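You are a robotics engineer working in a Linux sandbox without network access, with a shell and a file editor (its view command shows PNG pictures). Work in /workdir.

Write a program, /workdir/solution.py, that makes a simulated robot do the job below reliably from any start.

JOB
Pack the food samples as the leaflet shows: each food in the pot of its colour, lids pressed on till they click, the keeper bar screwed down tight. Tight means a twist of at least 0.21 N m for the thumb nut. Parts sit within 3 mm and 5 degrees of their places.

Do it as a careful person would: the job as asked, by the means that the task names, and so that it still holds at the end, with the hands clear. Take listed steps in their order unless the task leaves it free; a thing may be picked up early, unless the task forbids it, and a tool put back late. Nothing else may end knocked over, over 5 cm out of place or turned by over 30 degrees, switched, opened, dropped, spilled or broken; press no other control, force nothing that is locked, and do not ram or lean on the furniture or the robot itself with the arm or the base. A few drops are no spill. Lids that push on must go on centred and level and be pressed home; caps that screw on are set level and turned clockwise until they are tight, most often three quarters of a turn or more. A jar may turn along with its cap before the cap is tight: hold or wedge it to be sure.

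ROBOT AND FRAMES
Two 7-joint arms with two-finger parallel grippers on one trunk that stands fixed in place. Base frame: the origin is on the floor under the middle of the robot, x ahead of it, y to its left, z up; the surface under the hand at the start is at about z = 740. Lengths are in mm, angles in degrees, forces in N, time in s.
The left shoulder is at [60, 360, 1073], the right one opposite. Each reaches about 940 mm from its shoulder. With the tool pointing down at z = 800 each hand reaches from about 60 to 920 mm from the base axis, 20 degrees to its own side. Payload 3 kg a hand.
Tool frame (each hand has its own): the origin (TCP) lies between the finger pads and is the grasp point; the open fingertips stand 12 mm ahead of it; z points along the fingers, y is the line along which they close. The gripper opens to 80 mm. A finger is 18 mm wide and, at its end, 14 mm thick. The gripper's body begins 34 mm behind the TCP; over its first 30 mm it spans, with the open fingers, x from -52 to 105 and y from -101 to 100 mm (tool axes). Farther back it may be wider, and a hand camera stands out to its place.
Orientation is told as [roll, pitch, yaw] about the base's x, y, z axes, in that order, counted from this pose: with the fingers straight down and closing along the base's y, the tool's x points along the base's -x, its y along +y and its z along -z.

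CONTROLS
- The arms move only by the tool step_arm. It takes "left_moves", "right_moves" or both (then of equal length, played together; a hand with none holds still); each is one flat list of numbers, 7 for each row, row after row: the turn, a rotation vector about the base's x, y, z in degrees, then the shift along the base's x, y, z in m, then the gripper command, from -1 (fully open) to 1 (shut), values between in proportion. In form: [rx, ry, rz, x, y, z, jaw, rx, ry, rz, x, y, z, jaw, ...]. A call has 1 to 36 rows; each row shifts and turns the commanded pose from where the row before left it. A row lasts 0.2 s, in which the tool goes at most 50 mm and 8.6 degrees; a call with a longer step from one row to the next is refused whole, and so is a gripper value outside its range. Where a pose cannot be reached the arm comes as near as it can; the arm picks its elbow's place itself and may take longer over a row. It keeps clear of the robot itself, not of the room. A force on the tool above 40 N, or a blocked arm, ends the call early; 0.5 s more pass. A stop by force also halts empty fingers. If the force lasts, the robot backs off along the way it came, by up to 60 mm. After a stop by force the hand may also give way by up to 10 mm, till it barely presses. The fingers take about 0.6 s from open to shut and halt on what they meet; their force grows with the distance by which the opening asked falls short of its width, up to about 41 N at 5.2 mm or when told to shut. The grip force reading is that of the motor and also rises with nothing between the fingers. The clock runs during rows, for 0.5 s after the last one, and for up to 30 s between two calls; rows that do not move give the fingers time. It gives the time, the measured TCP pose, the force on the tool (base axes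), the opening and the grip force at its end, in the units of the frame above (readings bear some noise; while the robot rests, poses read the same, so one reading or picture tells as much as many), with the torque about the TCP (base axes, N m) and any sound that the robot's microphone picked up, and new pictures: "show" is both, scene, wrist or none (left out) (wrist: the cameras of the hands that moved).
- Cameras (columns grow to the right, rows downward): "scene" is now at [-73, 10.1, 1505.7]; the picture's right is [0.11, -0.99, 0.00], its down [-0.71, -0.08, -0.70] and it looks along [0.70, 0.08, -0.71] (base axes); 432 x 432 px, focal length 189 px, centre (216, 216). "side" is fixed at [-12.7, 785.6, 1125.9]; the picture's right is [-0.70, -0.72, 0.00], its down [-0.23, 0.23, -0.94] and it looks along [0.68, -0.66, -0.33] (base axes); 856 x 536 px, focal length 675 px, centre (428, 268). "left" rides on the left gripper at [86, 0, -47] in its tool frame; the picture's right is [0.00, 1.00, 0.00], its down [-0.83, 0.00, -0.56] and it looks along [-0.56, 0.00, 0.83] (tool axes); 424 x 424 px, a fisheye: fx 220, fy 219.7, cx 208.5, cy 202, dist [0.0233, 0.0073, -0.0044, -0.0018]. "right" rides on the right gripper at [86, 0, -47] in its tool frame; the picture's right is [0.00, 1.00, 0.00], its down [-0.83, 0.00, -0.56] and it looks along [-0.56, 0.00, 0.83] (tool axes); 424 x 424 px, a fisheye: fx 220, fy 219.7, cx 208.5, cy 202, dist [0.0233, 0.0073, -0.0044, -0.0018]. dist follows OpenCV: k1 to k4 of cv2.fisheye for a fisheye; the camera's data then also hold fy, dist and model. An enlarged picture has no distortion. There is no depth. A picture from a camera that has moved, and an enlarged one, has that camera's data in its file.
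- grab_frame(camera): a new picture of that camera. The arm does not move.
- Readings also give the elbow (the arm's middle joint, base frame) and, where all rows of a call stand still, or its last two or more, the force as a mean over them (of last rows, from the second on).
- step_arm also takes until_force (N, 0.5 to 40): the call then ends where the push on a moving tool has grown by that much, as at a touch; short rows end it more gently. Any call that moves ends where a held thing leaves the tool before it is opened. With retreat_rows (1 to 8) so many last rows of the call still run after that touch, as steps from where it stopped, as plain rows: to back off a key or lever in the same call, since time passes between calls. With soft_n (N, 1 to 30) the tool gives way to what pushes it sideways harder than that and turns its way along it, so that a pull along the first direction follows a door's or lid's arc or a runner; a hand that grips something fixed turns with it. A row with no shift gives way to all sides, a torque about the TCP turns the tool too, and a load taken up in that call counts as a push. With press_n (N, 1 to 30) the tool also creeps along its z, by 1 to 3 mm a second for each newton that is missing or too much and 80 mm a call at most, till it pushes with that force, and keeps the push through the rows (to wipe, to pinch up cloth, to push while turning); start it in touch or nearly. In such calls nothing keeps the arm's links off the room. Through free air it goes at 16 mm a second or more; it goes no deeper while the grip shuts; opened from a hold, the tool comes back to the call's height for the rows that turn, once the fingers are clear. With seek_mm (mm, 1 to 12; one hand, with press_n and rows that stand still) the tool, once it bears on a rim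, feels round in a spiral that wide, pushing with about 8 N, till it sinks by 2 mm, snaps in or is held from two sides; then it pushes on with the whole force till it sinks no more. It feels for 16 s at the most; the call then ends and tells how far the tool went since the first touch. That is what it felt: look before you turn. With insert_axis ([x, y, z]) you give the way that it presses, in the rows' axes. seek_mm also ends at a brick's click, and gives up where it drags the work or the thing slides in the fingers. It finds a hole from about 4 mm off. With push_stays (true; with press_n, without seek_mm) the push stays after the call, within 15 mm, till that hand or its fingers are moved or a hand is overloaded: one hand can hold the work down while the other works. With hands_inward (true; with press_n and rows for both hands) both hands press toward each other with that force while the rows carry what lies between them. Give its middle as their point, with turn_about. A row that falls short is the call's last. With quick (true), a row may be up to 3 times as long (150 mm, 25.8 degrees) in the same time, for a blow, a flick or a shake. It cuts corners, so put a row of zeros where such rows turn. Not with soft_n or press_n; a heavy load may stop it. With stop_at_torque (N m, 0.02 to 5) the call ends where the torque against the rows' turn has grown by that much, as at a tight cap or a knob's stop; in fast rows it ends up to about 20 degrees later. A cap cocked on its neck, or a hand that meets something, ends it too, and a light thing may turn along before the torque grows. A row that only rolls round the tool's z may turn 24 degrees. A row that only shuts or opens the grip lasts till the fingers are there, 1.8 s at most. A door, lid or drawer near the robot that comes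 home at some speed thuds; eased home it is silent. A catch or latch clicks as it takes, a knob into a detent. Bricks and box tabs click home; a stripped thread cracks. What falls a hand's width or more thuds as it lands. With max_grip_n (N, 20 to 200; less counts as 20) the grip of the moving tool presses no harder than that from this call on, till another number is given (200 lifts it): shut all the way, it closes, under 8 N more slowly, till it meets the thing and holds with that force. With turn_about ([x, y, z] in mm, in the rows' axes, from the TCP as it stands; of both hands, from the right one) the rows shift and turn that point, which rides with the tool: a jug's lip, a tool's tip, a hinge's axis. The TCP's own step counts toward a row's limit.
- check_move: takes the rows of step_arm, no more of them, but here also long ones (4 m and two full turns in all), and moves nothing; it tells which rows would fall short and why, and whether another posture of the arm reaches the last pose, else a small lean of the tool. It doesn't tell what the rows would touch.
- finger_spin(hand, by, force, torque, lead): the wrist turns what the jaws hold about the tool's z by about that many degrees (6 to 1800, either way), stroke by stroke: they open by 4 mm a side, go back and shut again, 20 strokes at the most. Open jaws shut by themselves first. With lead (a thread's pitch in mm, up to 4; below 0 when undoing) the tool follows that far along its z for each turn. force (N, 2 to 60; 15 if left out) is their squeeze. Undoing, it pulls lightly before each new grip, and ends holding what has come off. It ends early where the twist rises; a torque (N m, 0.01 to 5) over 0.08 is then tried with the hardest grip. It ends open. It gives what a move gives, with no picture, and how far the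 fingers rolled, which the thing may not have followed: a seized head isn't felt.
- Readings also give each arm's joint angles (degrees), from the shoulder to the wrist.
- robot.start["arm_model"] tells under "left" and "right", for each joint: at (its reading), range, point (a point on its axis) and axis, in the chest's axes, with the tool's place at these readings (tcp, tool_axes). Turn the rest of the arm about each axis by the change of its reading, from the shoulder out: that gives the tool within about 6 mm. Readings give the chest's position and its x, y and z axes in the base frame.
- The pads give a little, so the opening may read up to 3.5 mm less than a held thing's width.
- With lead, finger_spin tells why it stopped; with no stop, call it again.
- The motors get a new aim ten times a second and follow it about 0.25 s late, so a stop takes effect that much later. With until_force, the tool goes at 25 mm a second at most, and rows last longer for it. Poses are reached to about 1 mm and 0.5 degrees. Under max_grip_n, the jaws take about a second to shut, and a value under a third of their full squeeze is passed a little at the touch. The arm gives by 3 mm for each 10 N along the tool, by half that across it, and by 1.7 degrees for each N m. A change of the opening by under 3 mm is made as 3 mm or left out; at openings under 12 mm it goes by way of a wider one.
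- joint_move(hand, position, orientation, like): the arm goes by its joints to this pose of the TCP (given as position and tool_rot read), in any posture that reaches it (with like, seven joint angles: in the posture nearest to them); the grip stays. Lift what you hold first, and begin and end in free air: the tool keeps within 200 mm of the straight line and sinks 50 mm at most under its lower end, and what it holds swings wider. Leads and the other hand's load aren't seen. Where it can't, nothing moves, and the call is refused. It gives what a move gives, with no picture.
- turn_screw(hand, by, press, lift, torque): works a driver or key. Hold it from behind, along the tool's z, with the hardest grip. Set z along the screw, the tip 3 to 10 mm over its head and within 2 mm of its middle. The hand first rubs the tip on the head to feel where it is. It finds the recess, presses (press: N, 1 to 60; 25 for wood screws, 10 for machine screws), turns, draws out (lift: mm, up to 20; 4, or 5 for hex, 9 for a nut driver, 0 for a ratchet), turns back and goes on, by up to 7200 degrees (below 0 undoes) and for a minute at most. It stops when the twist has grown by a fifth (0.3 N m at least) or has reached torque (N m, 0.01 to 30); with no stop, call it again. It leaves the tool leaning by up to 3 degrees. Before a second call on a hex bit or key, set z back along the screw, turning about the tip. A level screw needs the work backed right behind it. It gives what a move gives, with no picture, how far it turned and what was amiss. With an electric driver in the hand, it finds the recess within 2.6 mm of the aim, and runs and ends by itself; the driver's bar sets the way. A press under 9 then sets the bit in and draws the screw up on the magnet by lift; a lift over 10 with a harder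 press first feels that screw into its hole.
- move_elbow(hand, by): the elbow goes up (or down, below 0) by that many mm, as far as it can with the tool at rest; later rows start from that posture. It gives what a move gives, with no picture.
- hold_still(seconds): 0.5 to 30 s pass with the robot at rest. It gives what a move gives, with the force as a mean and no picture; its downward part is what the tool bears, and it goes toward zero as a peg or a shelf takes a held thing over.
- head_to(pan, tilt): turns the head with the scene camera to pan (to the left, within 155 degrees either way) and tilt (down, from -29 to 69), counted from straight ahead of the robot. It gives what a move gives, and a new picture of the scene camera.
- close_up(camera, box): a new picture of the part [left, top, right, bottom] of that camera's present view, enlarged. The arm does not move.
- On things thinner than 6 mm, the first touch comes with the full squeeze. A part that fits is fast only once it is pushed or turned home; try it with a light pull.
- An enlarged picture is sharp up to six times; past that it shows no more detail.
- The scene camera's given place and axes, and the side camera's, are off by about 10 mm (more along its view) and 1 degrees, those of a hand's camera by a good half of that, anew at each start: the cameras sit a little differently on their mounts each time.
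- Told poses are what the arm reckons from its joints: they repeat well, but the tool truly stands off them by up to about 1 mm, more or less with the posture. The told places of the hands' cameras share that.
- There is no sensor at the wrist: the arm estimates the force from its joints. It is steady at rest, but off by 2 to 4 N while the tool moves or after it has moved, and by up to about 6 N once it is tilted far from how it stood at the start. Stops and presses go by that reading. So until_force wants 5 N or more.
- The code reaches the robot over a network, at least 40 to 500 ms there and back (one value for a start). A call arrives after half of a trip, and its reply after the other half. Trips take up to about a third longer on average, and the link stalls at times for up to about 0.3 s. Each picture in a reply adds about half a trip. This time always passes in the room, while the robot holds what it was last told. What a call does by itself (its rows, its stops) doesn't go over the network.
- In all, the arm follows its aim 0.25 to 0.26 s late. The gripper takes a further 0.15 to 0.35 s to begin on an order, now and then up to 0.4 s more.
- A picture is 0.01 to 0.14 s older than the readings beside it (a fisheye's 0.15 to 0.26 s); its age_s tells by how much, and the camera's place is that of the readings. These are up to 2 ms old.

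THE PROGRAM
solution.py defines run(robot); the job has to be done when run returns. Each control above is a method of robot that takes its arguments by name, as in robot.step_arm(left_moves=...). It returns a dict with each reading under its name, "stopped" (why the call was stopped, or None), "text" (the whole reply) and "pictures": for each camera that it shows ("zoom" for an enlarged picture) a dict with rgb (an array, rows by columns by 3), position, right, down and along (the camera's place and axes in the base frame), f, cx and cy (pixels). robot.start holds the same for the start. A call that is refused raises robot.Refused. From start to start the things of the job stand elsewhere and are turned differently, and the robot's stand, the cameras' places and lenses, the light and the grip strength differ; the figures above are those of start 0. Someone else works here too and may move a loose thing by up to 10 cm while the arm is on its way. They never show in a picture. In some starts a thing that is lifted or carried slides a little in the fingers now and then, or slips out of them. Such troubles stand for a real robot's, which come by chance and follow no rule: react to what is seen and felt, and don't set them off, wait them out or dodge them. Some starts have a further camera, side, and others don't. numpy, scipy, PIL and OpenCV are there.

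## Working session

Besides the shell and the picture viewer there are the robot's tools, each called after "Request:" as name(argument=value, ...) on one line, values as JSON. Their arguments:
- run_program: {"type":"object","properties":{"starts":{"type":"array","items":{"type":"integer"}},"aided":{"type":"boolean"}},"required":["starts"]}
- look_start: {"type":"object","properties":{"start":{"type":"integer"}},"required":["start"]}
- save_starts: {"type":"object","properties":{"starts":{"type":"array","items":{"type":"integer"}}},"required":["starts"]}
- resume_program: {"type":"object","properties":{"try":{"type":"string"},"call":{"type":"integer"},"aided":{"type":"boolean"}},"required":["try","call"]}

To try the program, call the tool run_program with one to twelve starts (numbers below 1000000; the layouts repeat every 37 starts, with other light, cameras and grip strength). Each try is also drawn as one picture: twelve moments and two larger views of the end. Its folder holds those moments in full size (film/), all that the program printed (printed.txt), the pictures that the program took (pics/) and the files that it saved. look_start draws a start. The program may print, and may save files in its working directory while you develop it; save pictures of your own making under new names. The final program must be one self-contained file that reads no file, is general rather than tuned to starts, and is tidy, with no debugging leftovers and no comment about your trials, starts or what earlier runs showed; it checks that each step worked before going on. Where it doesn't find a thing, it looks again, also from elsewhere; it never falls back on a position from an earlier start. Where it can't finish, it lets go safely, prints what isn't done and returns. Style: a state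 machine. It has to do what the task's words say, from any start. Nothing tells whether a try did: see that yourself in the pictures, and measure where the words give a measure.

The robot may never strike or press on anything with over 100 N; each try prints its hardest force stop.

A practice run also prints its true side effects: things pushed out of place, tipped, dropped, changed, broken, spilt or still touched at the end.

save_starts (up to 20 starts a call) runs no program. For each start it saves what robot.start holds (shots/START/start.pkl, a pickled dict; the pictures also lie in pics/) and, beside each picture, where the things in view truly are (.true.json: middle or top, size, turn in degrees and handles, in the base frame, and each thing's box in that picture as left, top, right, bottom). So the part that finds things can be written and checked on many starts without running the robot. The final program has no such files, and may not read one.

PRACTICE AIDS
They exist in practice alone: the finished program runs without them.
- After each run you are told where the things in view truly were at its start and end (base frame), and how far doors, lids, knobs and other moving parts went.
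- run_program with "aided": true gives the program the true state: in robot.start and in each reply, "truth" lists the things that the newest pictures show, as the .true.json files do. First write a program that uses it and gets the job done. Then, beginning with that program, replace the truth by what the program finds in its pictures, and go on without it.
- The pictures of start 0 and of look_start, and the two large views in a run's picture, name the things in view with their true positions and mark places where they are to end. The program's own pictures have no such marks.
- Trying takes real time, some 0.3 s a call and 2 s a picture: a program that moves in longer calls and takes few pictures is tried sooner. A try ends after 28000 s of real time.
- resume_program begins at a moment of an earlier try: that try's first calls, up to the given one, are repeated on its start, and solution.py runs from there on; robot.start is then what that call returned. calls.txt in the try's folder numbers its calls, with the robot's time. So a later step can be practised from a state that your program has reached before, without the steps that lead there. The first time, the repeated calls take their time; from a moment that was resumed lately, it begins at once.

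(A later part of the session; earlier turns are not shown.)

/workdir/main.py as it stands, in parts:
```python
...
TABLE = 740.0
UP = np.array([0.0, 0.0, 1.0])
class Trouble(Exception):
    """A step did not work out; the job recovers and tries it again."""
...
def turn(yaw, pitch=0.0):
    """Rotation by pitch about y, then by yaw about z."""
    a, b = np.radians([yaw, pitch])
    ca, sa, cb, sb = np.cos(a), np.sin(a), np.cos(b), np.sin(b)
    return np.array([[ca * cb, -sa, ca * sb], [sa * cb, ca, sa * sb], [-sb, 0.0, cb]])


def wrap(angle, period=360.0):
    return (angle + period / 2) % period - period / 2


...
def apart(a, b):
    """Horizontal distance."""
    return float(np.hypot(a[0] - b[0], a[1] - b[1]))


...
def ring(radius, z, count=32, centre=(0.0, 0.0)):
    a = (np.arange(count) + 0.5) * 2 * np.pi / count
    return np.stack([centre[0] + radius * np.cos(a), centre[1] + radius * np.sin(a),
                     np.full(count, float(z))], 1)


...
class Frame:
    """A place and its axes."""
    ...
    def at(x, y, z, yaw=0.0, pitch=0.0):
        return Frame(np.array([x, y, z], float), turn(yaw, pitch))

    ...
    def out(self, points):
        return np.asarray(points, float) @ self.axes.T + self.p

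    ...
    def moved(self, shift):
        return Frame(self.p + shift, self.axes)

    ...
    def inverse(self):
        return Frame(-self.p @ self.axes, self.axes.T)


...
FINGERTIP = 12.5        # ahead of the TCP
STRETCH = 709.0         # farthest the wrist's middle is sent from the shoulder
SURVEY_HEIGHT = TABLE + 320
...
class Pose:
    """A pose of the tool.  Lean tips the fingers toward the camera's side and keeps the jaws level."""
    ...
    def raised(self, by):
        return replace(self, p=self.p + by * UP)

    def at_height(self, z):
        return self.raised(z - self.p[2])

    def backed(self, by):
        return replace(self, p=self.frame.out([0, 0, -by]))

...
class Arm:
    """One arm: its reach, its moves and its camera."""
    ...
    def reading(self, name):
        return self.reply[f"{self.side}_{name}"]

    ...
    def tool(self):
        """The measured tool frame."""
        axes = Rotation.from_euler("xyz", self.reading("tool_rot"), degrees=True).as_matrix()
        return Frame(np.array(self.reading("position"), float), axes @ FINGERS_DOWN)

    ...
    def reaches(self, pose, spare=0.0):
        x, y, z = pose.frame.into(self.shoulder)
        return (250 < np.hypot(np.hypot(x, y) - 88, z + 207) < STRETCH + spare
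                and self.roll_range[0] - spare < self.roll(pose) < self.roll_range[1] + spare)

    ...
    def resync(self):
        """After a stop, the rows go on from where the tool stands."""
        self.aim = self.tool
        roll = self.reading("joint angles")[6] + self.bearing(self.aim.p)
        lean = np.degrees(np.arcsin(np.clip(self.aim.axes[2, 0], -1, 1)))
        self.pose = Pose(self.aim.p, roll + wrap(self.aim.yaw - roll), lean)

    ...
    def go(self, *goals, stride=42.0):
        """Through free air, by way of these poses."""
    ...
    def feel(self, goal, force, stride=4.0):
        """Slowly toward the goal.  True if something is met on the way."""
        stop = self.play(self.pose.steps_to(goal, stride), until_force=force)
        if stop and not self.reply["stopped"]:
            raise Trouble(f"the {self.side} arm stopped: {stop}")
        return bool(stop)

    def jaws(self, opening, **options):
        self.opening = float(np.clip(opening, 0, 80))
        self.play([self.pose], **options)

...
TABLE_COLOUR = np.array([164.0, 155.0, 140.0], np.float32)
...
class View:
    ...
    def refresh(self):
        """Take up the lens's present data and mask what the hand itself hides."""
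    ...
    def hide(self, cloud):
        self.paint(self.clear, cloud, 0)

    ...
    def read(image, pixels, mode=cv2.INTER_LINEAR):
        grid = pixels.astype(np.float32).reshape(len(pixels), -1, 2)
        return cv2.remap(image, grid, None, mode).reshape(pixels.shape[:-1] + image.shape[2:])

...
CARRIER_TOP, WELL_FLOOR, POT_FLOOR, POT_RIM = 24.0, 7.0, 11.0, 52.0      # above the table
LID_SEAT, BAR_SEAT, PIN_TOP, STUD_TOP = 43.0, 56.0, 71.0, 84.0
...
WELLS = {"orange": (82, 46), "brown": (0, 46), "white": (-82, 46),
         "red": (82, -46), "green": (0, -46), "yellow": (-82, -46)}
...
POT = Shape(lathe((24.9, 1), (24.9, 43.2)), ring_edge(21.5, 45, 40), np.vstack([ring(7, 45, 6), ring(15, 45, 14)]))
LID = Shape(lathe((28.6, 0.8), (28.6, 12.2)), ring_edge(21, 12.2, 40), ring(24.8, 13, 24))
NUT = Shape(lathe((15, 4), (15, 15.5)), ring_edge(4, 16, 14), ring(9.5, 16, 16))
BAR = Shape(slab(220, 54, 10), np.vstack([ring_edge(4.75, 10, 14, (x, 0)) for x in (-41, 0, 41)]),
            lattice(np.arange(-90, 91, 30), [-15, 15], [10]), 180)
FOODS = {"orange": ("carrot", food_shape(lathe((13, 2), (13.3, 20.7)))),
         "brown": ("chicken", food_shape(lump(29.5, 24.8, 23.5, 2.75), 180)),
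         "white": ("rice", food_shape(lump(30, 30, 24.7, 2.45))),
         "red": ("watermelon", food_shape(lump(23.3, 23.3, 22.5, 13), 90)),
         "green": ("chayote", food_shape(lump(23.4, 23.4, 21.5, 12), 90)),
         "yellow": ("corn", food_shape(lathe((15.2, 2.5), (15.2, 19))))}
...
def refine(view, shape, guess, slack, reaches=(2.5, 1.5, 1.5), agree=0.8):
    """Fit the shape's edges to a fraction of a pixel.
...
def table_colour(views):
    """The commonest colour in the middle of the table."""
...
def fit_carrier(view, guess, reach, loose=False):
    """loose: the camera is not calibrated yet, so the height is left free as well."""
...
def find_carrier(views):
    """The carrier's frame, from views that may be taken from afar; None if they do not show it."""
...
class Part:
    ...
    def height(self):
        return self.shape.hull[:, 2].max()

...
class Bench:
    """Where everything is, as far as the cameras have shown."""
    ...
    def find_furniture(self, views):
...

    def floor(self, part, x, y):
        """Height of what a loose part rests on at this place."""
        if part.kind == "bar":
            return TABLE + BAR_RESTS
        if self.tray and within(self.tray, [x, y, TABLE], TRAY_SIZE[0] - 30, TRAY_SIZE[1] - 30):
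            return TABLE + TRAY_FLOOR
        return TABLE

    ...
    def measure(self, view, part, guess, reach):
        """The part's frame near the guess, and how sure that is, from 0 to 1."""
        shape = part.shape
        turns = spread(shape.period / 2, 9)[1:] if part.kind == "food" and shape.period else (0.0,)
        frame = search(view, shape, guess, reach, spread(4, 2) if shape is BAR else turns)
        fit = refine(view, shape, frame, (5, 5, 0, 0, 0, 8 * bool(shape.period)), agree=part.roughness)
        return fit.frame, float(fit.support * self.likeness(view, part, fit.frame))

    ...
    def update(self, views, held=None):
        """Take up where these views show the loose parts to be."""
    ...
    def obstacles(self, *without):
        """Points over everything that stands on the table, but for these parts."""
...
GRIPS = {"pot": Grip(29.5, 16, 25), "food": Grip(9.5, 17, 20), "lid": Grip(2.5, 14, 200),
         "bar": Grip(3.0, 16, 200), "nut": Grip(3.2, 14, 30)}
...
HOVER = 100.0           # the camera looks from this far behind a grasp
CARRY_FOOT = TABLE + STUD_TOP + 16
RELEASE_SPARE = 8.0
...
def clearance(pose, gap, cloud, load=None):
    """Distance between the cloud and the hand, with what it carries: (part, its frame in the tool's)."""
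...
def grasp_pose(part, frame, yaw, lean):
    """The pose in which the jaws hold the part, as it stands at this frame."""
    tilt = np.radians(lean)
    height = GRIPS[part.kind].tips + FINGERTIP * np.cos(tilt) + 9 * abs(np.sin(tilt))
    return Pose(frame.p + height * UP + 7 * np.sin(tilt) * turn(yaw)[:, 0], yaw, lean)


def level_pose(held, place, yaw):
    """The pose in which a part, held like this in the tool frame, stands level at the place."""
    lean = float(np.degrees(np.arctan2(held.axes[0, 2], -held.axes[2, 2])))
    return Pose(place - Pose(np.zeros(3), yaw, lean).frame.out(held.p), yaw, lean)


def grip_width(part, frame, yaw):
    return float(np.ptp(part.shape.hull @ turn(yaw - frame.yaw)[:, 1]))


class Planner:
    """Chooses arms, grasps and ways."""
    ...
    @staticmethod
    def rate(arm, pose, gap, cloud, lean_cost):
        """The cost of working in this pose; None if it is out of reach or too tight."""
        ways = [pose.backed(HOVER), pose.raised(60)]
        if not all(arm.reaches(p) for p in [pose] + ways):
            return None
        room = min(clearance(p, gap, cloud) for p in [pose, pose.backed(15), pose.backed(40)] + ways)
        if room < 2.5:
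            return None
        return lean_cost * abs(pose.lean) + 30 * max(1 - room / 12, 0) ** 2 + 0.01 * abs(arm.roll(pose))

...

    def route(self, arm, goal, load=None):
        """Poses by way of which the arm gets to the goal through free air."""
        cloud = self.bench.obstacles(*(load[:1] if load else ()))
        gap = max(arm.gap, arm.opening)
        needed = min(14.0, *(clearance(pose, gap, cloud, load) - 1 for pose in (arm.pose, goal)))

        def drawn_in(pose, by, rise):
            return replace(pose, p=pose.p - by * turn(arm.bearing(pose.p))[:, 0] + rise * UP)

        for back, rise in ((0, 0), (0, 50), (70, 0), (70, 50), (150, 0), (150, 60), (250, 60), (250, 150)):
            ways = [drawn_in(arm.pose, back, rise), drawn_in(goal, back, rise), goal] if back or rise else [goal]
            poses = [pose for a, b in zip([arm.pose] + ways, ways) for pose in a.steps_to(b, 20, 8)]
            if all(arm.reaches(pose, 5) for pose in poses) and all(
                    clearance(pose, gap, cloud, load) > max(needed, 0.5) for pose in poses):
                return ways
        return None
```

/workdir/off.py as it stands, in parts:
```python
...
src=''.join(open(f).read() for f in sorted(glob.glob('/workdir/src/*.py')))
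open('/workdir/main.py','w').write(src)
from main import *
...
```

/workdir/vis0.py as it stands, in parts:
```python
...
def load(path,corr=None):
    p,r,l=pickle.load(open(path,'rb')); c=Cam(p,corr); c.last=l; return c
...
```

View /workdir/v.png

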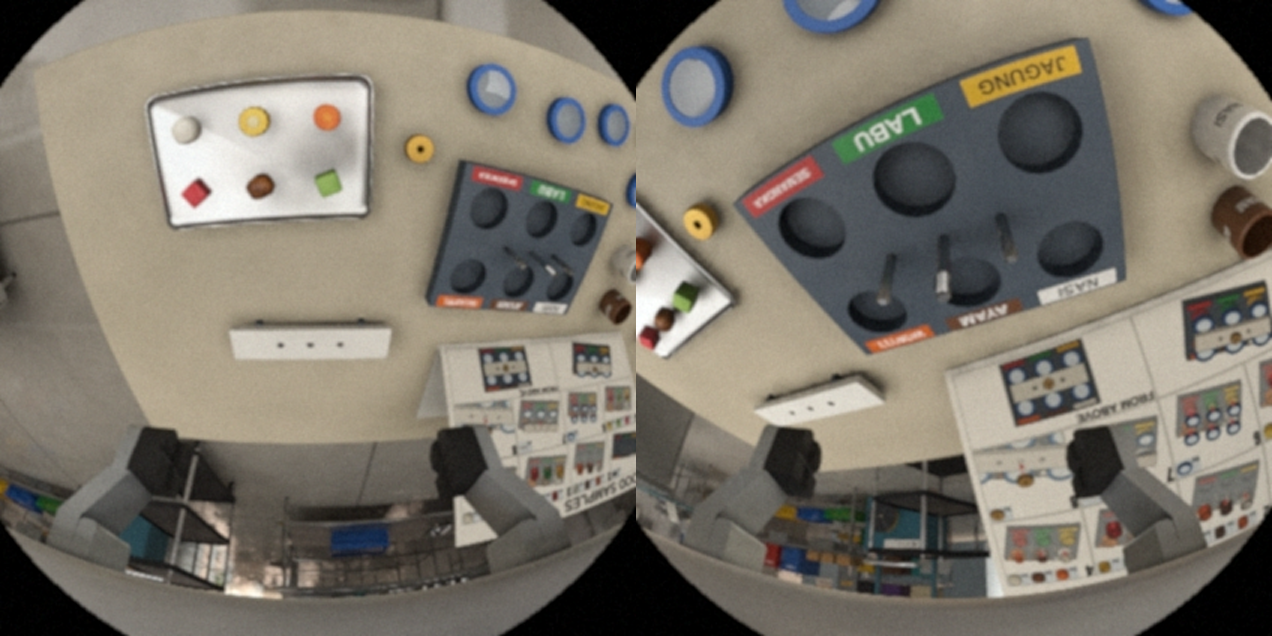

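```bash
cd /workdir; python3 - <<'E'
import re
p='src/f_plan.py'; s=open(p).read()
s=s.replace('''    def route(self, arm, goal, load=None):''','''    def follow(self, plan, part):
        """The plan with its grasp set on the part's newest frame; None if that grasp will not do."""
        yaw = plan.pick.yaw
        if part.shape.period:
            yaw += wrap(part.frame.yaw - yaw, 180 if part.kind == "bar" else 90)
        pose = grasp_pose(part, part.frame, yaw, plan.pick.lean)
        gap = grip_width(part, part.frame, yaw) + GRIPS[part.kind].spare
        if apart(pose.p, plan.pick.p) > 15 or self.rate(plan.arm, pose, gap, self.bench.obstacles(part), 0, 3) is None:
            return None
        return plan._replace(pick=pose)

    def vantage(self, arm, point, height, swing=0.0, lean=0.0):
        """A pose that high over the point from which the arm's camera sees it; None if there is none."""
        bearing, tilt, cloud = arm.bearing(point), np.radians(lean), self.bench.obstacles()
        camera = Pose(np.zeros(3), 0, lean).frame.out(CAMERA)
        ahead = -camera[0] - (height + camera[2]) * np.tan(np.radians(22) - tilt)
        for back in range(0, 240, 20):
            pose = Pose(point + height * UP + ahead * turn(bearing + swing)[:, 0] - back * turn(bearing)[:, 0],
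                        bearing + swing, lean)
            if arm.reaches(pose) and clearance(pose, 80, cloud) > 25:
                return pose
        return None

    def route(self, arm, goal, load=None):''')
s=s.replace('''    def rate(arm, pose, gap, cloud, lean_cost):''','''    def rate(arm, pose, gap, cloud, lean_cost, spare=0.0):''')
s=s.replace('''        if not all(arm.reaches(p) for p in [pose] + ways):''','''        if not all(arm.reaches(p, spare) for p in [pose] + ways):''')
s=s.replace('''        if room < 2.5:''','''        if room < 2.5 - spare / 3:''')
open(p,'w').write(s)
p='src/b_arm.py'; s=open(p).read()
s=s.replace('''STRETCH = 709.0''','''CAMERA = (86, 0, -47)   # in the tool frame
STRETCH = 709.0''')
s=s.replace('''    def jaws(self''','''    def settle(self, goal, force):
        """Feel toward the goal, then take out what the joints' friction has left of the way.

        Returns that correction, or None if something is met.
        """
        correction = np.zeros(3)
        for _ in range(3):
            if self.feel(replace(goal, p=goal.p + correction), force, 5.0):
                return None
            miss = (goal.p - self.tool.p) * [1, 1, 0]
            if np.linalg.norm(miss) < 0.3:
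                break
            correction += miss
        return correction

    def jaws(self''')
open(p,'w').write(s)
E
cat > src/g_job.py <<'E'


# ---------------------------------------------------------------- the job

class State(Enum):
    SURVEY = auto()
    CALIBRATE = auto()
    CHOOSE = auto()
    SEARCH = auto()
    APPROACH = auto()
    GRASP = auto()
    CARRY = auto()
    SEAT = auto()
    SET_DOWN = auto()
    CHECK = auto()
    TIGHTEN = auto()
    INSPECT = auto()
    RECOVER = auto()
    GIVE_UP = auto()
    DONE = auto()


Step = namedtuple("Step", "kind colour")
STEPS = [Step(kind, colour) for kind in ("pot", "food", "lid") for colour in WELLS] + [Step("bar", None), Step("nut", None)]
SURVEY_SPOTS = {"right": ((690, -200), (430, -250)), "left": ((430, 130), (690, 130), (690, 470), (430, 470))}
CALIBRATION_VIEWS = ((0, 0), (60, -10), (-60, -10), (0, -25), (0, 20))      # swing, lean
SEATS = {"pot": WELL_FLOOR, "food": POT_RIM - 7.5, "lid": LID_SEAT, "bar": BAR_SEAT, "nut": BAR_SEAT + 10}
NEAR = 28.0             # the last look is taken from this far behind a grasp
TOUCH = 8.0
SHIFTS = [(0.0, 0.0, 0.0)] + [(x, y, 0.0) for x, y, _ in np.vstack([ring(1.2, 0, 6), ring(2.4, 0, 12)])]
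TWISTS = [(0.0, 0.0, angle) for angle in (0, 1.2, -1.2, 2.4, -2.4, 3.6, -3.6)]
RIMS = {"pot": [(CARRIER_TOP, SHIFTS)], "lid": [(POT_RIM, SHIFTS)], "nut": [(STUD_TOP, SHIFTS)],
        "bar": [(STUD_TOP, SHIFTS), (PIN_TOP, TWISTS)]}


class Job:
    def __init__(self, robot):
        self.robot = robot
        self.arms = [Arm(robot, side) for side in ("right", "left")]
        self.bench = Bench()
        self.planner = Planner(self.bench, self.arms)
        self.todo = list(STEPS)
        self.views = []
        self.part = self.plan = self.last_place = None
        self.held = None        # the part's frame in the tool's, while it is in the jaws
        self.setbacks = 0

    def run(self, state=State.SURVEY):
        while state is not State.DONE:
            try:
                state = self.enter(state)
            except (Trouble, self.robot.Refused) as trouble:
                print(f"{state.name.lower()}: {trouble}")
                state = State.GIVE_UP if state is State.RECOVER else State.RECOVER

    def enter(self, state):
        return getattr(self, state.name.lower())()

    # ------------------------------------------------------------ helpers

    @property
    def arm(self):
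        return self.plan.arm

    @property
    def seat_frame(self):
        kind, colour = self.todo[0]
        return self.bench.carrier @ Frame.at(*WELLS.get(colour, (0, 0)), SEATS[kind])

    @property
    def foot(self):
        """Height of the held part's foot above the table."""
        return self.arm.tool.out(self.held.p)[2] - TABLE

    def travel(self, arm, goal):
        for mover, end in [(other, other.rest) for other in self.arms if other is not arm] + [(arm, goal)]:
            if np.linalg.norm(mover.pose.p - end.p) > 1 or mover is arm:
                ways = self.planner.route(mover, end, (self.part, self.held) if self.held and mover is self.arm else None)
                if ways is None:
                    raise Trouble(f"the {mover.side} arm finds no free way")
                mover.go(*ways)

    def look(self, arm):
        """A view in which the parts in the carrier and in the hand are taken account of."""
        return arm.look()

    def locate_carrier(self, view):
        for part in self.bench.parts:
            if part.seated and part.kind != "food":
                view.hide(part.frame.out(part.shape.hull))
        before = self.bench.carrier
        for reach in (4, 30):
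            fit = fit_carrier(view, before, reach)
            note("carrier", fit.frame.p - before.p, fit.frame.yaw - before.yaw, fit.support, fit.count)
            if fit.support > 0.6 and fit.count > 40:
                self.bench.move_carrier(fit.frame)
                return True
        return False

    def holding_pose(self, place, height, hop=(0.0, 0.0, 0.0)):
        """The pose in which the held part stands level over the place, its foot at this height."""
        yaw = self.plan.place.yaw
        point = np.array([place.p[0] + hop[0], place.p[1] + hop[1], TABLE + height])
        if self.part.kind == "bar":
            yaw += wrap(place.yaw - (level_pose(self.held, point, yaw).frame @ self.held).yaw, 180)
        return level_pose(self.held, point, yaw + hop[2])

    def let_go(self):
        arm = self.arm
        arm.resync()
        self.part.frame, self.part.seen_from = arm.tool @ self.held, np.inf
        arm.jaws(arm.gap + RELEASE_SPARE + 1)
        self.held = None

    # ------------------------------------------------------------ states

    def survey(self):
        """Look over the table with both hands, balance their colours and find the carrier."""
        for arm in self.arms:
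            arm.go(arm.pose.at_height(SURVEY_HEIGHT))
        for arm in self.arms:
            views = []
            for x, y in SURVEY_SPOTS[arm.side]:
                arm.go(Pose(np.array([x, y, SURVEY_HEIGHT]), 25.0 * self.setbacks * (-1) ** self.setbacks))
                views.append(arm.look())
            arm.go(arm.rest)
            if arm.lens.gain is None:
                arm.lens.gain = TABLE_COLOUR / table_colour(views)
            self.views += views
        for view in self.views:
            view.refresh()
        self.bench.carrier = find_carrier(self.views)
        if self.bench.carrier is None:
            raise Trouble("the carrier is not in sight")
        self.bench.find_furniture(self.views)
        return State.CALIBRATE

    def calibrate(self):
        """Learn how each camera sits on its hand from views of the carrier, then find the parts."""
        bench = self.bench
        for arm in self.arms:
            views, frames = [], []
            for swing, lean in CALIBRATION_VIEWS:
                pose = self.planner.vantage(arm, bench.carrier.out([0, 0, CARRIER_TOP]), 165, swing, lean)
                if pose:
                    self.travel(arm, pose)
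                    view = arm.look()
                    fit = fit_carrier(view, bench.carrier, 32, loose=True)
                    note("calib view", swing, lean, fit.support, fit.count)
                    if fit.support > 0.5:
                        views.append(view)
                        frames.append(fit.frame)
            carrier, miss = calibrate(arm.lens, views, frames) if len(views) > 2 else (None, np.inf)
            note("calib", arm.side, miss, arm.lens.error, carrier.p, carrier.yaw)
            if miss > 0.5:
                raise Trouble(f"the {arm.side} camera does not agree with itself")
            bench.carrier = carrier
        for view in self.views:
            view.refresh()
        bench.find_furniture(self.views)
        bench.update(self.views)
        bench.stood = [part.frame.p for part in bench.parts if part.frame] + [bench.carrier.p]
        self.views, self.setbacks = [], 0
        return State.CHOOSE

    def choose(self):
        """Take up the leaflet's next step."""
        if not self.todo:
            return State.INSPECT
        bench, (kind, colour) = self.bench, self.todo[0]
        if kind == "lid":
            self.part = min((lid for lid in bench.lids if not lid.seated),
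                            key=lambda lid: apart(lid.frame.p, bench.carrier.p) if lid.frame else np.inf)
        else:
            self.part = {"pot": bench.pots.get(colour), "food": bench.foods.get(colour),
                         "bar": bench.bar, "nut": bench.nut}[kind]
        return State.APPROACH if self.part.frame else State.SEARCH

    def search(self):
        """Look for the part: first round the place where it was, then all over the table."""
        spots = [np.array([x, y, TABLE]) for x in (520, 780) for y in (-300, -50, 200, 450)]
        if self.last_place is not None:
            spots = [self.last_place] + sorted(spots, key=lambda spot: apart(spot, self.last_place))
        for swing in (0, 50, -50):
            for spot in spots:
                arm = min(self.arms, key=lambda arm: apart(arm.shoulder, spot))
                pose = self.planner.vantage(arm, np.array([*spot[:2], TABLE]), 210, swing, -10)
                if pose:
                    arm.opening = 80.0
                    self.travel(arm, pose)
                    self.bench.update([arm.look()])
                    if self.part.frame:
                        return State.APPROACH
        print(f"the {self.part.name} is nowhere to be seen")
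        return State.GIVE_UP

    def sight(self, view, reach):
        """Measure the part anew.  Returns the state to go to if the planned grasp no longer holds."""
        part = self.part
        frame, score = self.bench.measure(view, part, part.frame, reach)
        note("sight", part.name, frame.p, frame.p - part.frame.p, frame.yaw, score)
        if score < 0.45:
            self.last_place, part.frame = part.frame.p, None
            self.bench.update([view])
            self.setbacks += 1
            return State.APPROACH if part.frame else State.SEARCH
        part.frame, part.seen_from = frame, np.linalg.norm(frame.p - view.eye.p)
        plan = self.planner.follow(self.plan, part)
        self.plan = plan or self.plan
        return None if plan else State.APPROACH

    def approach(self):
        """Plan the move of the part and look at it from above the grasp."""
        bench, part, (kind, colour) = self.bench, self.part, self.todo[0]
        beneath = {"pot": [], "bar": bench.lids, "nut": [bench.bar]}.get(kind, [bench.pots.get(colour)])
        plan = self.planner.plan(part, self.seat_frame, beneath)
        if plan is None:
            raise Trouble(f"no arm can bring the {part.name} to its place")
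        self.plan = plan
        note("plan", part.name, plan.arm.side, plan.cost, plan.pick, plan.place, plan.stop and plan.stop.p)
        self.arm.opening = min(grip_width(part, part.frame, plan.pick.yaw) + GRIPS[kind].spare, 80.0)
        self.travel(self.arm, plan.pick.backed(HOVER))
        view = self.arm.look()
        bench.update([view])
        return self.sight(view, 8) or State.GRASP

    def grasp(self):
        """Go down round the part, look once more, take it and lift it."""
        arm, part, grip = self.arm, self.part, GRIPS[self.part.kind]
        if arm.feel(self.plan.pick.backed(NEAR), TOUCH, 5.0):
            raise Trouble(f"something is in the way to the {part.name}")
        detour = self.sight(arm.look(), 6)
        if detour:
            arm.go(arm.pose.backed(HOVER - NEAR))
            return detour
        pick = self.plan.pick
        if arm.feel(pick.backed(NEAR - 3), TOUCH) or arm.feel(pick, TOUCH):
            raise Trouble(f"something is in the way to the {part.name}")
        width = grip_width(part, part.frame, pick.yaw)
        arm.jaws(0, max_grip_n=grip.force)
        note("gripped", arm.gap, width, arm.reading("grasp_force"), arm.tool.p - pick.p)
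        if not -6 < arm.gap - width < 4:
            raise Trouble(f"the jaws do not hold the {part.name}")
        view = arm.look()
        guess = Frame.at(*part.frame.p, part.frame.yaw if part.shape.period else pick.yaw)
        fit = refine(view, part.shape, search(view, part.shape, guess, 3), (3, 3, 0, 0, 0, 4 * bool(part.shape.period)),
                     agree=part.roughness)
        self.held = view.tool.inverse() @ fit.frame
        note("held", self.held.p, fit.frame.p - part.frame.p, fit.support, fit.count)
        self.last_place = part.frame.p
        arm.go(pick.raised(12), stride=6)
        arm.go(pick.raised(CARRY_FOOT - part.frame.p[2]), stride=30)
        return State.CARRY

    def carry(self):
        """Bring the part over its place and see how it lies in the jaws and where the place now is."""
        arm, part = self.arm, self.part
        self.travel(arm, self.holding_pose(self.plan.stop or self.seat_frame, CARRY_FOOT - TABLE))
        view = arm.look()
        fit = refine(view, part.shape, view.tool @ self.held, (3, 0.3, 3, 0, 3, 1), agree=part.roughness)
        change = (view.tool @ self.held).inverse() @ fit.frame
        note("in hand", change.p, Rotation.from_matrix(change.axes).as_rotvec(degrees=True), fit.support, fit.count, arm.gap)
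        view.hide((view.tool @ self.held).out(part.shape.hull))
        if self.plan.stop:
            return State.SET_DOWN
        self.locate_carrier(view)
        return State.SEAT

    def set_down(self):
        """Put the part on the spot from which it is taken up anew."""
        arm, stop = self.arm, self.plan.stop
        floor = stop.p[2] - TABLE
        if arm.feel(self.holding_pose(stop, floor + 4), TOUCH, 5.0):
            raise Trouble(f"something is in the way of the {self.part.name}")
        arm.feel(self.holding_pose(stop, floor - 0.5), 6, 1.5)
        self.let_go()
        self.part.frame = Frame.at(*self.part.frame.p[:2], stop.p[2], self.part.frame.yaw)
        arm.go(arm.pose.backed(HOVER), stride=25)
        return State.APPROACH

    def seat(self):
        """Lower the part into its place, past each rim that it has to find."""
        arm, kind, place = self.arm, self.part.kind, self.seat_frame
        offset = np.zeros(3)
        if kind == "food" and arm.settle(self.holding_pose(place, SEATS[kind]), TOUCH) is None:
            raise Trouble(f"the {self.part.name} does not go into its pot")
        for rim, hops in RIMS.get(kind, ()):
            for hop in hops:
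                correction = arm.settle(self.holding_pose(place, rim + 2.5, offset + hop), TOUCH)
                if correction is None:
                    raise Trouble(f"something is in the way of the {self.part.name}")
                goal = self.holding_pose(place, rim + 2.5, offset + hop)
                m0 = arm.tool.p - goal.p
                met = arm.feel(self.holding_pose(place, rim - 4.5, offset + hop + correction), 6, 1.5)
                note("hop", np.array(hop), correction, m0, met, self.foot - rim, (arm.tool.p - goal.p)[:2], np.array(arm.reading("wrist_force")))
                if self.foot < rim - 2.5:
                    offset += hop
                    break
                arm.go(arm.pose.raised(4))
            else:
                raise Trouble(f"the {self.part.name} does not find its way in")
        if kind != "food":
            offset += correction
            rest = SEATS[kind] + 7 * (kind == "nut")
            met = arm.feel(self.holding_pose(place, rest + 3, offset), TOUCH + 4)
            met = met or arm.feel(self.holding_pose(place, rest - 2, offset), TOUCH, 1.5)
            note("down", met, self.foot - rest, np.array(arm.reading("wrist_force")))
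            if self.foot > rest + 3:
                raise Trouble(f"the {self.part.name} does not go all the way down")
        if kind == "lid":
            arm.sounds = ""
            for depth in (3, 5, 7, 9, 10.5):
                arm.go(self.holding_pose(place, rest - depth, offset), stride=1.0)
                note("press", depth, self.foot - rest, np.array(arm.reading("wrist_force")), arm.sounds)
                if "snap" in arm.sounds:
                    break
        if kind == "nut":
            return State.TIGHTEN
        self.let_go()
        arm.go(arm.pose.backed(12), stride=6)
        arm.go(arm.pose.backed(HOVER - 12), stride=30)
        return State.CHECK

    def check(self):
        """See that the part sits where it belongs."""
        part, seat = self.part, self.seat_frame
        if part.kind == "food":
            seat = seat.moved((POT_FLOOR - SEATS["food"]) * UP)
        view = self.arm.look()
        frame, score = self.bench.measure(view, part, seat, 5)
        note("check", part.name, frame.p - seat.p, score)
        part.frame, part.seated = seat, True
        self.locate_carrier(view)
        self.todo.pop(0)
        self.setbacks = 0
        return State.CHOOSE

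    def tighten(self):
        return State.GIVE_UP

    def inspect(self):
        return State.DONE

    def recover(self):
        return State.GIVE_UP

    def give_up(self):
        print("not done:", ", ".join(" ".join(filter(None, reversed(step))) for step in self.todo))
        return State.DONE


def run(robot):
    Job(robot).run()
E
python3 - <<'E'
p='/workdir/src/e_bench.py'; s=open(p).read()
s=s.replace('''    def floor(self, part''','''    def move_carrier(self, frame):
        """What is seated in the carrier goes along with it."""
        for part in self.parts:
            if part.seated:
                part.frame = frame @ (self.carrier.inverse() @ part.frame)
        self.carrier = frame

    def floor(self, part''')
open(p,'w').write(s)
E
cat > dev_wrap.py <<'E'


# ======== development wrapper
import pickle, io, base64, time, traceback
np.set_printoptions(suppress=True, linewidth=220, precision=2)
_LOG, _SNAP, _CALLS = [], [], []
_SHAPES = {"POT": POT, "LID": LID, "NUT": NUT, "BAR": BAR, **{k: v[1] for k, v in FOODS.items()}}
def _fmt(v):
    if isinstance(v, Pose): return f"<{v.p.round(0)} y{v.yaw:.0f} l{v.lean:.0f}>"
    if isinstance(v, (float, np.floating)): return f"{v:.2f}"
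    return str(v)
def note(*a): _LOG.append(f"   [{len(_CALLS)+_BASE[0]}] " + " ".join(map(_fmt, a)))
_BASE = [0]
_print = print
def print(*a):
    _print(*a); note("!!", *a)
class _Proxy:
    def __init__(s, r): s.r, s.start, s.Refused = r, r.start, r.Refused
    def __getattr__(s, n):
        def f(**k):
            rep = getattr(s.r, n)(**k)
            _CALLS.append((n, k, {a: ({c: {x: y for x, y in p.items() if x != "rgb"} for c, p in b.items()} if a == "pictures" else b) for a, b in rep.items()}))
            extra = [l for l in rep["text"].splitlines() if "heard" in l or "reach" in l]
            if rep["stopped"] or extra: note("<<", n, rep["stopped"], *extra)
            return rep
        return f
class _P(pickle.Pickler):
    def persistent_id(s, o):
        if isinstance(o, _Proxy): return "robot"
        if isinstance(o, Shape): return next(k for k, v in _SHAPES.items() if v is o)
        if isinstance(o, View): return "view"
        if isinstance(o, dict) and "text" in o and "stopped" in o or isinstance(o, dict) and "arm_model" in o: return "reply"
        if isinstance(o, type) and o.__name__ in ("Job","Arm","Bench","Planner","Part","Frame","Pose","Lens","Plan","Step","State") : return "cls " + o.__name__
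def restore(blob, robot):
    class U(pickle.Unpickler):
        def persistent_load(s, k):
            if k.startswith("cls "): return globals()[k[4:]]
            return {"robot": robot, "view": None, "reply": robot.start, **_SHAPES}[k]
    return U(io.BytesIO(blob)).load()
_enter = Job.enter
def _traced(self, state):
    b = io.BytesIO(); _P(b).dump(self); _SNAP.append((len(_CALLS) + _BASE[0], state.name, b.getvalue()))
    _LOG.append(f"[{len(_CALLS)+_BASE[0]}] {state.name} {tuple(self.todo[0]) if self.todo and state.name in ('CHOOSE',) else ''} t={_CALLS[-1][2]['time'] if _CALLS else 0:.0f}")
    return _enter(self, state)
Job.enter = _traced
RESUME = None
def run(robot):
    robot = _Proxy(robot)
    try:
        if RESUME:
            _BASE[0] = RESUME[0]; job = restore(base64.b64decode(RESUME[2]), robot)
            globals().get("experiment", lambda j, s: j.run(s))(job, State[RESUME[1]])
        else: Job(robot).run()
    except Exception:
        _print(traceback.format_exc()[-700:]); _LOG.append(traceback.format_exc())
    finally:
        open("log.txt", "w").write("\n".join(_LOG) + "\n")
        pickle.dump((_CALLS, _SNAP, _BASE[0]), open("trace.pkl", "wb"))
E
cat > build.py <<'E'
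"""build.py [run call [state] [experiment.py]]"""
import sys,glob,pickle,base64
src=''.join(open(f).read() for f in sorted(glob.glob('/workdir/src/*.py')))+open('/workdir/dev_wrap.py').read()
a=sys.argv[1:]
if a:
    run=glob.glob(f'/workdir/runs/{a[0]}*')[0]
    calls,snaps,base=pickle.load(open(run+'/trace.pkl','rb'))
    c=[s for s in snaps if s[0]==int(a[1]) and (len(a)<3 or a[2]=='-' or s[1]==a[2])][0]
    src+=f'\nRESUME=({c[0]},{c[1]!r},{base64.b64encode(c[2])!r})\n'
    if len(a)>3: src+=open(a[3]).read()
    print(run,c[:2])
open('/workdir/solution.py','w').write(src)
compile(src,'s','exec')
E
sed -i "s#^open('/workdir/main.py','w').write(src)#open('/workdir/main.py','w').write(src+open('/workdir/dev_wrap.py').read())#" off.py; python3 build.py; python3 -c "import solution"
```

```text
(no output)
```

Request:
run_program(starts=[0])

```text
start 0: the program ran to its end; ended at 542 s after 265 calls; force stops 0; side effects: keep pot2 is still touched; picture: runs/013_start0/film.png
truly, at the start (base frame, mm): sample carrier middle [675.0, 7.0, 782.0], turned -89.0 degrees; white sample pot middle [735.0, 320.0, 762.0], turned -91.0 degrees; rice ball middle [517.0, -347.0, 756.0], turned -81.0 degrees; brown sample pot middle [652.0, 252.0, 762.0], turned -66.0 degrees; chicken bite middle [592.0, -281.0, 755.0], turned -67.0 degrees; orange sample pot middle [766.0, 449.0, 762.0], turned -122.0 degrees; carrot round middle [529.0, -203.0, 755.0], turned -95.0 degrees; yellow sample pot middle [750.0, 193.0, 762.0], turned 139.0 degrees; small corn round middle [523.0, -275.0, 754.0], turned -88.0 degrees; green sample pot middle [563.0, 433.0, 762.0], turned -75.0 degrees; chayote cube middle [598.0, -209.0, 755.0], turned -74.0 degrees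; red sample pot middle [672.0, 392.0, 762.0], turned -73.0 degrees; watermelon cube middle [587.0, -353.0, 755.0], turned -60.0 degrees; keeper bar middle [714.0, -291.0, 757.0], turned -79.0 degrees; pot lid middle [467.0, 489.0, 747.0], turned 43.0 degrees; pot lid middle [533.0, 349.0, 747.0], turned -71.0 degrees
truly, at the end (base frame, mm): sample carrier middle [675.0, 7.0, 782.0], turned -89.0 degrees; white sample pot middle [735.0, 320.0, 762.0], turned -91.0 degrees; rice ball middle [517.0, -347.0, 756.0], turned -81.0 degrees; brown sample pot middle [652.0, 252.0, 762.0], turned -66.0 degrees; chicken bite middle [592.0, -281.0, 755.0], turned -67.0 degrees; orange sample pot middle [765.0, 451.0, 862.0], turned -122.0 degrees; carrot round middle [529.0, -203.0, 755.0], turned -95.0 degrees; yellow sample pot middle [750.0, 193.0, 762.0], turned 139.0 degrees; small corn round middle [523.0, -275.0, 754.0], turned -88.0 degrees; green sample pot middle [563.0, 433.0, 762.0], turned -75.0 degrees; chayote cube middle [598.0, -209.0, 755.0], turned -74.0 degrees; red sample pot middle [672.0, 392.0, 762.0], turned -73.0 degrees; watermelon cube middle [587.0, -353.0, 755.0], turned -60.0 degrees; keeper bar middle [714.0, -291.0, 757.0], turned -79.0 degrees; pot lid middle [467.0, 489.0, 747.0], turned 43.0 degrees; pot lid middle [533.0, 349.0, 747.0], turned -71.0 degrees
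carry: the left arm finds no free way
not done: orange pot, brown pot, white pot, red pot, green pot, yellow pot, orange food, brown food, white food, red food, green food, yellow food, orange lid, brown lid, white lid, red lid, green lid, yellow lid, bar, nut
```

```bash
cd /workdir; head -70 runs/013_start0/log.txt | cut -c1-200; tail -12 runs/013_start0/log.txt | cut -c1-200
```

```text
[0] SURVEY  t=0
[16] CALIBRATE  t=26
   [18] calib view 0 0 0.98 328
   [20] calib view 60 -10 0.97 328
   [22] calib view -60 -10 0.96 328
   [24] calib view 0 -25 0.89 328
   [26] calib view 0 20 0.97 328
   [26] calib right 0.17 [  3.91 -12.24 -13.73  -0.47   0.33   0.23   0.44] [674.81   6.43 740.  ] -89.01
   [29] calib view 0 0 0.95 328
   [31] calib view 60 -10 0.93 328
   [33] calib view -60 -10 0.91 328
   [35] calib view 0 -25 0.87 328
   [37] calib view 0 20 0.96 328
   [37] calib left 0.16 [ -1.42  -1.47 -11.81   0.04   0.3   -0.25   0.31] [675.3    6.43 740.  ] -88.92
[37] CHOOSE ('pot', 'orange') t=76
[37] APPROACH  t=76
   [37] plan orange pot left 0.43 <[767. 449. 782.] y-30 l0> <[723. -75. 789.] y-29 l0> None
   [39] sight orange pot [766.51 448.42 740.  ] [-0.01  0.    0.  ] -0.00 0.85
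[39] GRASP  t=87
   [41] sight orange pot [766.44 448.46 740.  ] [-0.07  0.03  0.  ] -0.00 0.12
[42] SEARCH  t=94
[44] APPROACH  t=96
   [44] plan orange pot left 0.48 <[767. 449. 782.] y0 l0> <[723. -75. 789.] y-9 l0> None
   [46] sight orange pot [766.53 448.32 740.  ] [0. 0. 0.] -0.00 0.92
[46] GRASP  t=101
   [48] sight orange pot [766.85 448.47 740.  ] [0.33 0.15 0.  ] -0.00 0.09
[49] SEARCH  t=108
[51] APPROACH  t=110
   [51] plan orange pot left 0.48 <[767. 449. 782.] y0 l0> <[723. -75. 789.] y-29 l0> None
   [53] sight orange pot [766.42 448.57 740.  ] [-0.01  0.    0.  ] -0.00 0.92
[53] GRASP  t=115
   [55] sight orange pot [766.6 448.8 740. ] [0.19 0.23 0.  ] -0.00 0.12
[56] SEARCH  t=122
[58] APPROACH  t=124
   [58] plan orange pot left 0.48 <[767. 449. 782.] y0 l0> <[723. -75. 789.] y-29 l0> None
   [60] sight orange pot [766.42 448.54 740.  ] [-0.01 -0.    0.  ] -0.00 0.84
[60] GRASP  t=128
   [62] sight orange pot [766.72 448.64 740.  ] [0.3 0.1 0. ] -0.00 0.09
[63] SEARCH  t=135
[65] APPROACH  t=138
   [65] plan orange pot left 0.48 <[767. 449. 782.] y0 l0> <[723. -75. 789.] y-9 l0> None
   [67] sight orange pot [766.53 448.59 740.  ] [ 0.   -0.02  0.  ] -0.00 0.86
[67] GRASP  t=144
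   [69] sight orange pot [766.66 448.44 740.  ] [ 0.14 -0.14  0.  ] -0.00 0.13
[70] SEARCH  t=151
[72] APPROACH  t=153
   [72] plan orange pot left 0.48 <[767. 449. 782.] y0 l0> <[723. -75. 789.] y-29 l0> None
   [74] sight orange pot [766.6  448.63 740.  ] [ 0. -0.  0.] -0.00 0.86
[74] GRASP  t=158
   [76] sight orange pot [766.83 448.66 740.  ] [0.23 0.02 0.  ] -0.00 0.06
[77] SEARCH  t=164
[79] APPROACH  t=167
   [79] plan orange pot left 0.48 <[767. 449. 782.] y0 l0> <[723. -75. 789.] y-29 l0> None
   [81] sight orange pot [766.41 448.56 740.  ] [-0.02  0.01  0.  ] -0.00 0.88
[81] GRASP  t=171
   [83] sight orange pot [766.41 448.57 740.  ] [0.01 0.01 0.  ] -0.00 0.10
[84] SEARCH  t=178
[86] APPROACH  t=181
   [86] plan orange pot left 0.48 <[767. 449. 782.] y0 l0> <[723. -75. 789.] y-29 l0> None
   [88] sight orange pot [766.42 448.67 740.  ] [0.01 0.01 0.  ] -0.00 0.86
[88] GRASP  t=185
   [90] sight orange pot [766.75 448.69 740.  ] [0.33 0.02 0.  ] -0.00 0.13
[91] SEARCH  t=192
[93] APPROACH  t=194
   [93] plan orange pot left 0.48 <[767. 449. 782.] y0 l0> <[723. -75. 789.] y-29 l0> None
   [95] sight orange pot [766.63 448.55 740.  ] [-0.   -0.01  0.  ] -0.00 0.91
[95] GRASP  t=199
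   [97] sight orange pot [766.62 448.62 740.  ] [-0.02  0.07  0.  ] -0.00 0.12
[98] SEARCH  t=206
[100] APPROACH  t=208
[255] APPROACH  t=525
   [255] plan orange pot left 0.40 <[767. 449. 782.] y0 l0> <[723. -75. 789.] y-29 l0> None
   [257] sight orange pot [766.26 448.38 740.  ] [-0.34 -0.14  0.  ] -0.00 0.92
[257] GRASP  t=528
   [259] sight orange pot [766.46 448.35 740.  ] [ 0.2  -0.03  0.  ] -0.00 0.47
   [262] gripped 48.70 49.69 24.10 [11.14  3.05 -0.1 ]
   [263] held [10.86 -0.06 41.9 ] [0.27 2.81 0.  ] 0.51 73
[265] CARRY  t=542
   [265] !! carry: the left arm finds no free way
[265] RECOVER  t=542
[265] GIVE_UP  t=542
   [265] !! not done: orange pot, brown pot, white pot, red pot, green pot, yellow pot, orange food, brown food, white food, red food, green food, yellow food, orange lid, brown lid, white lid, red li
```

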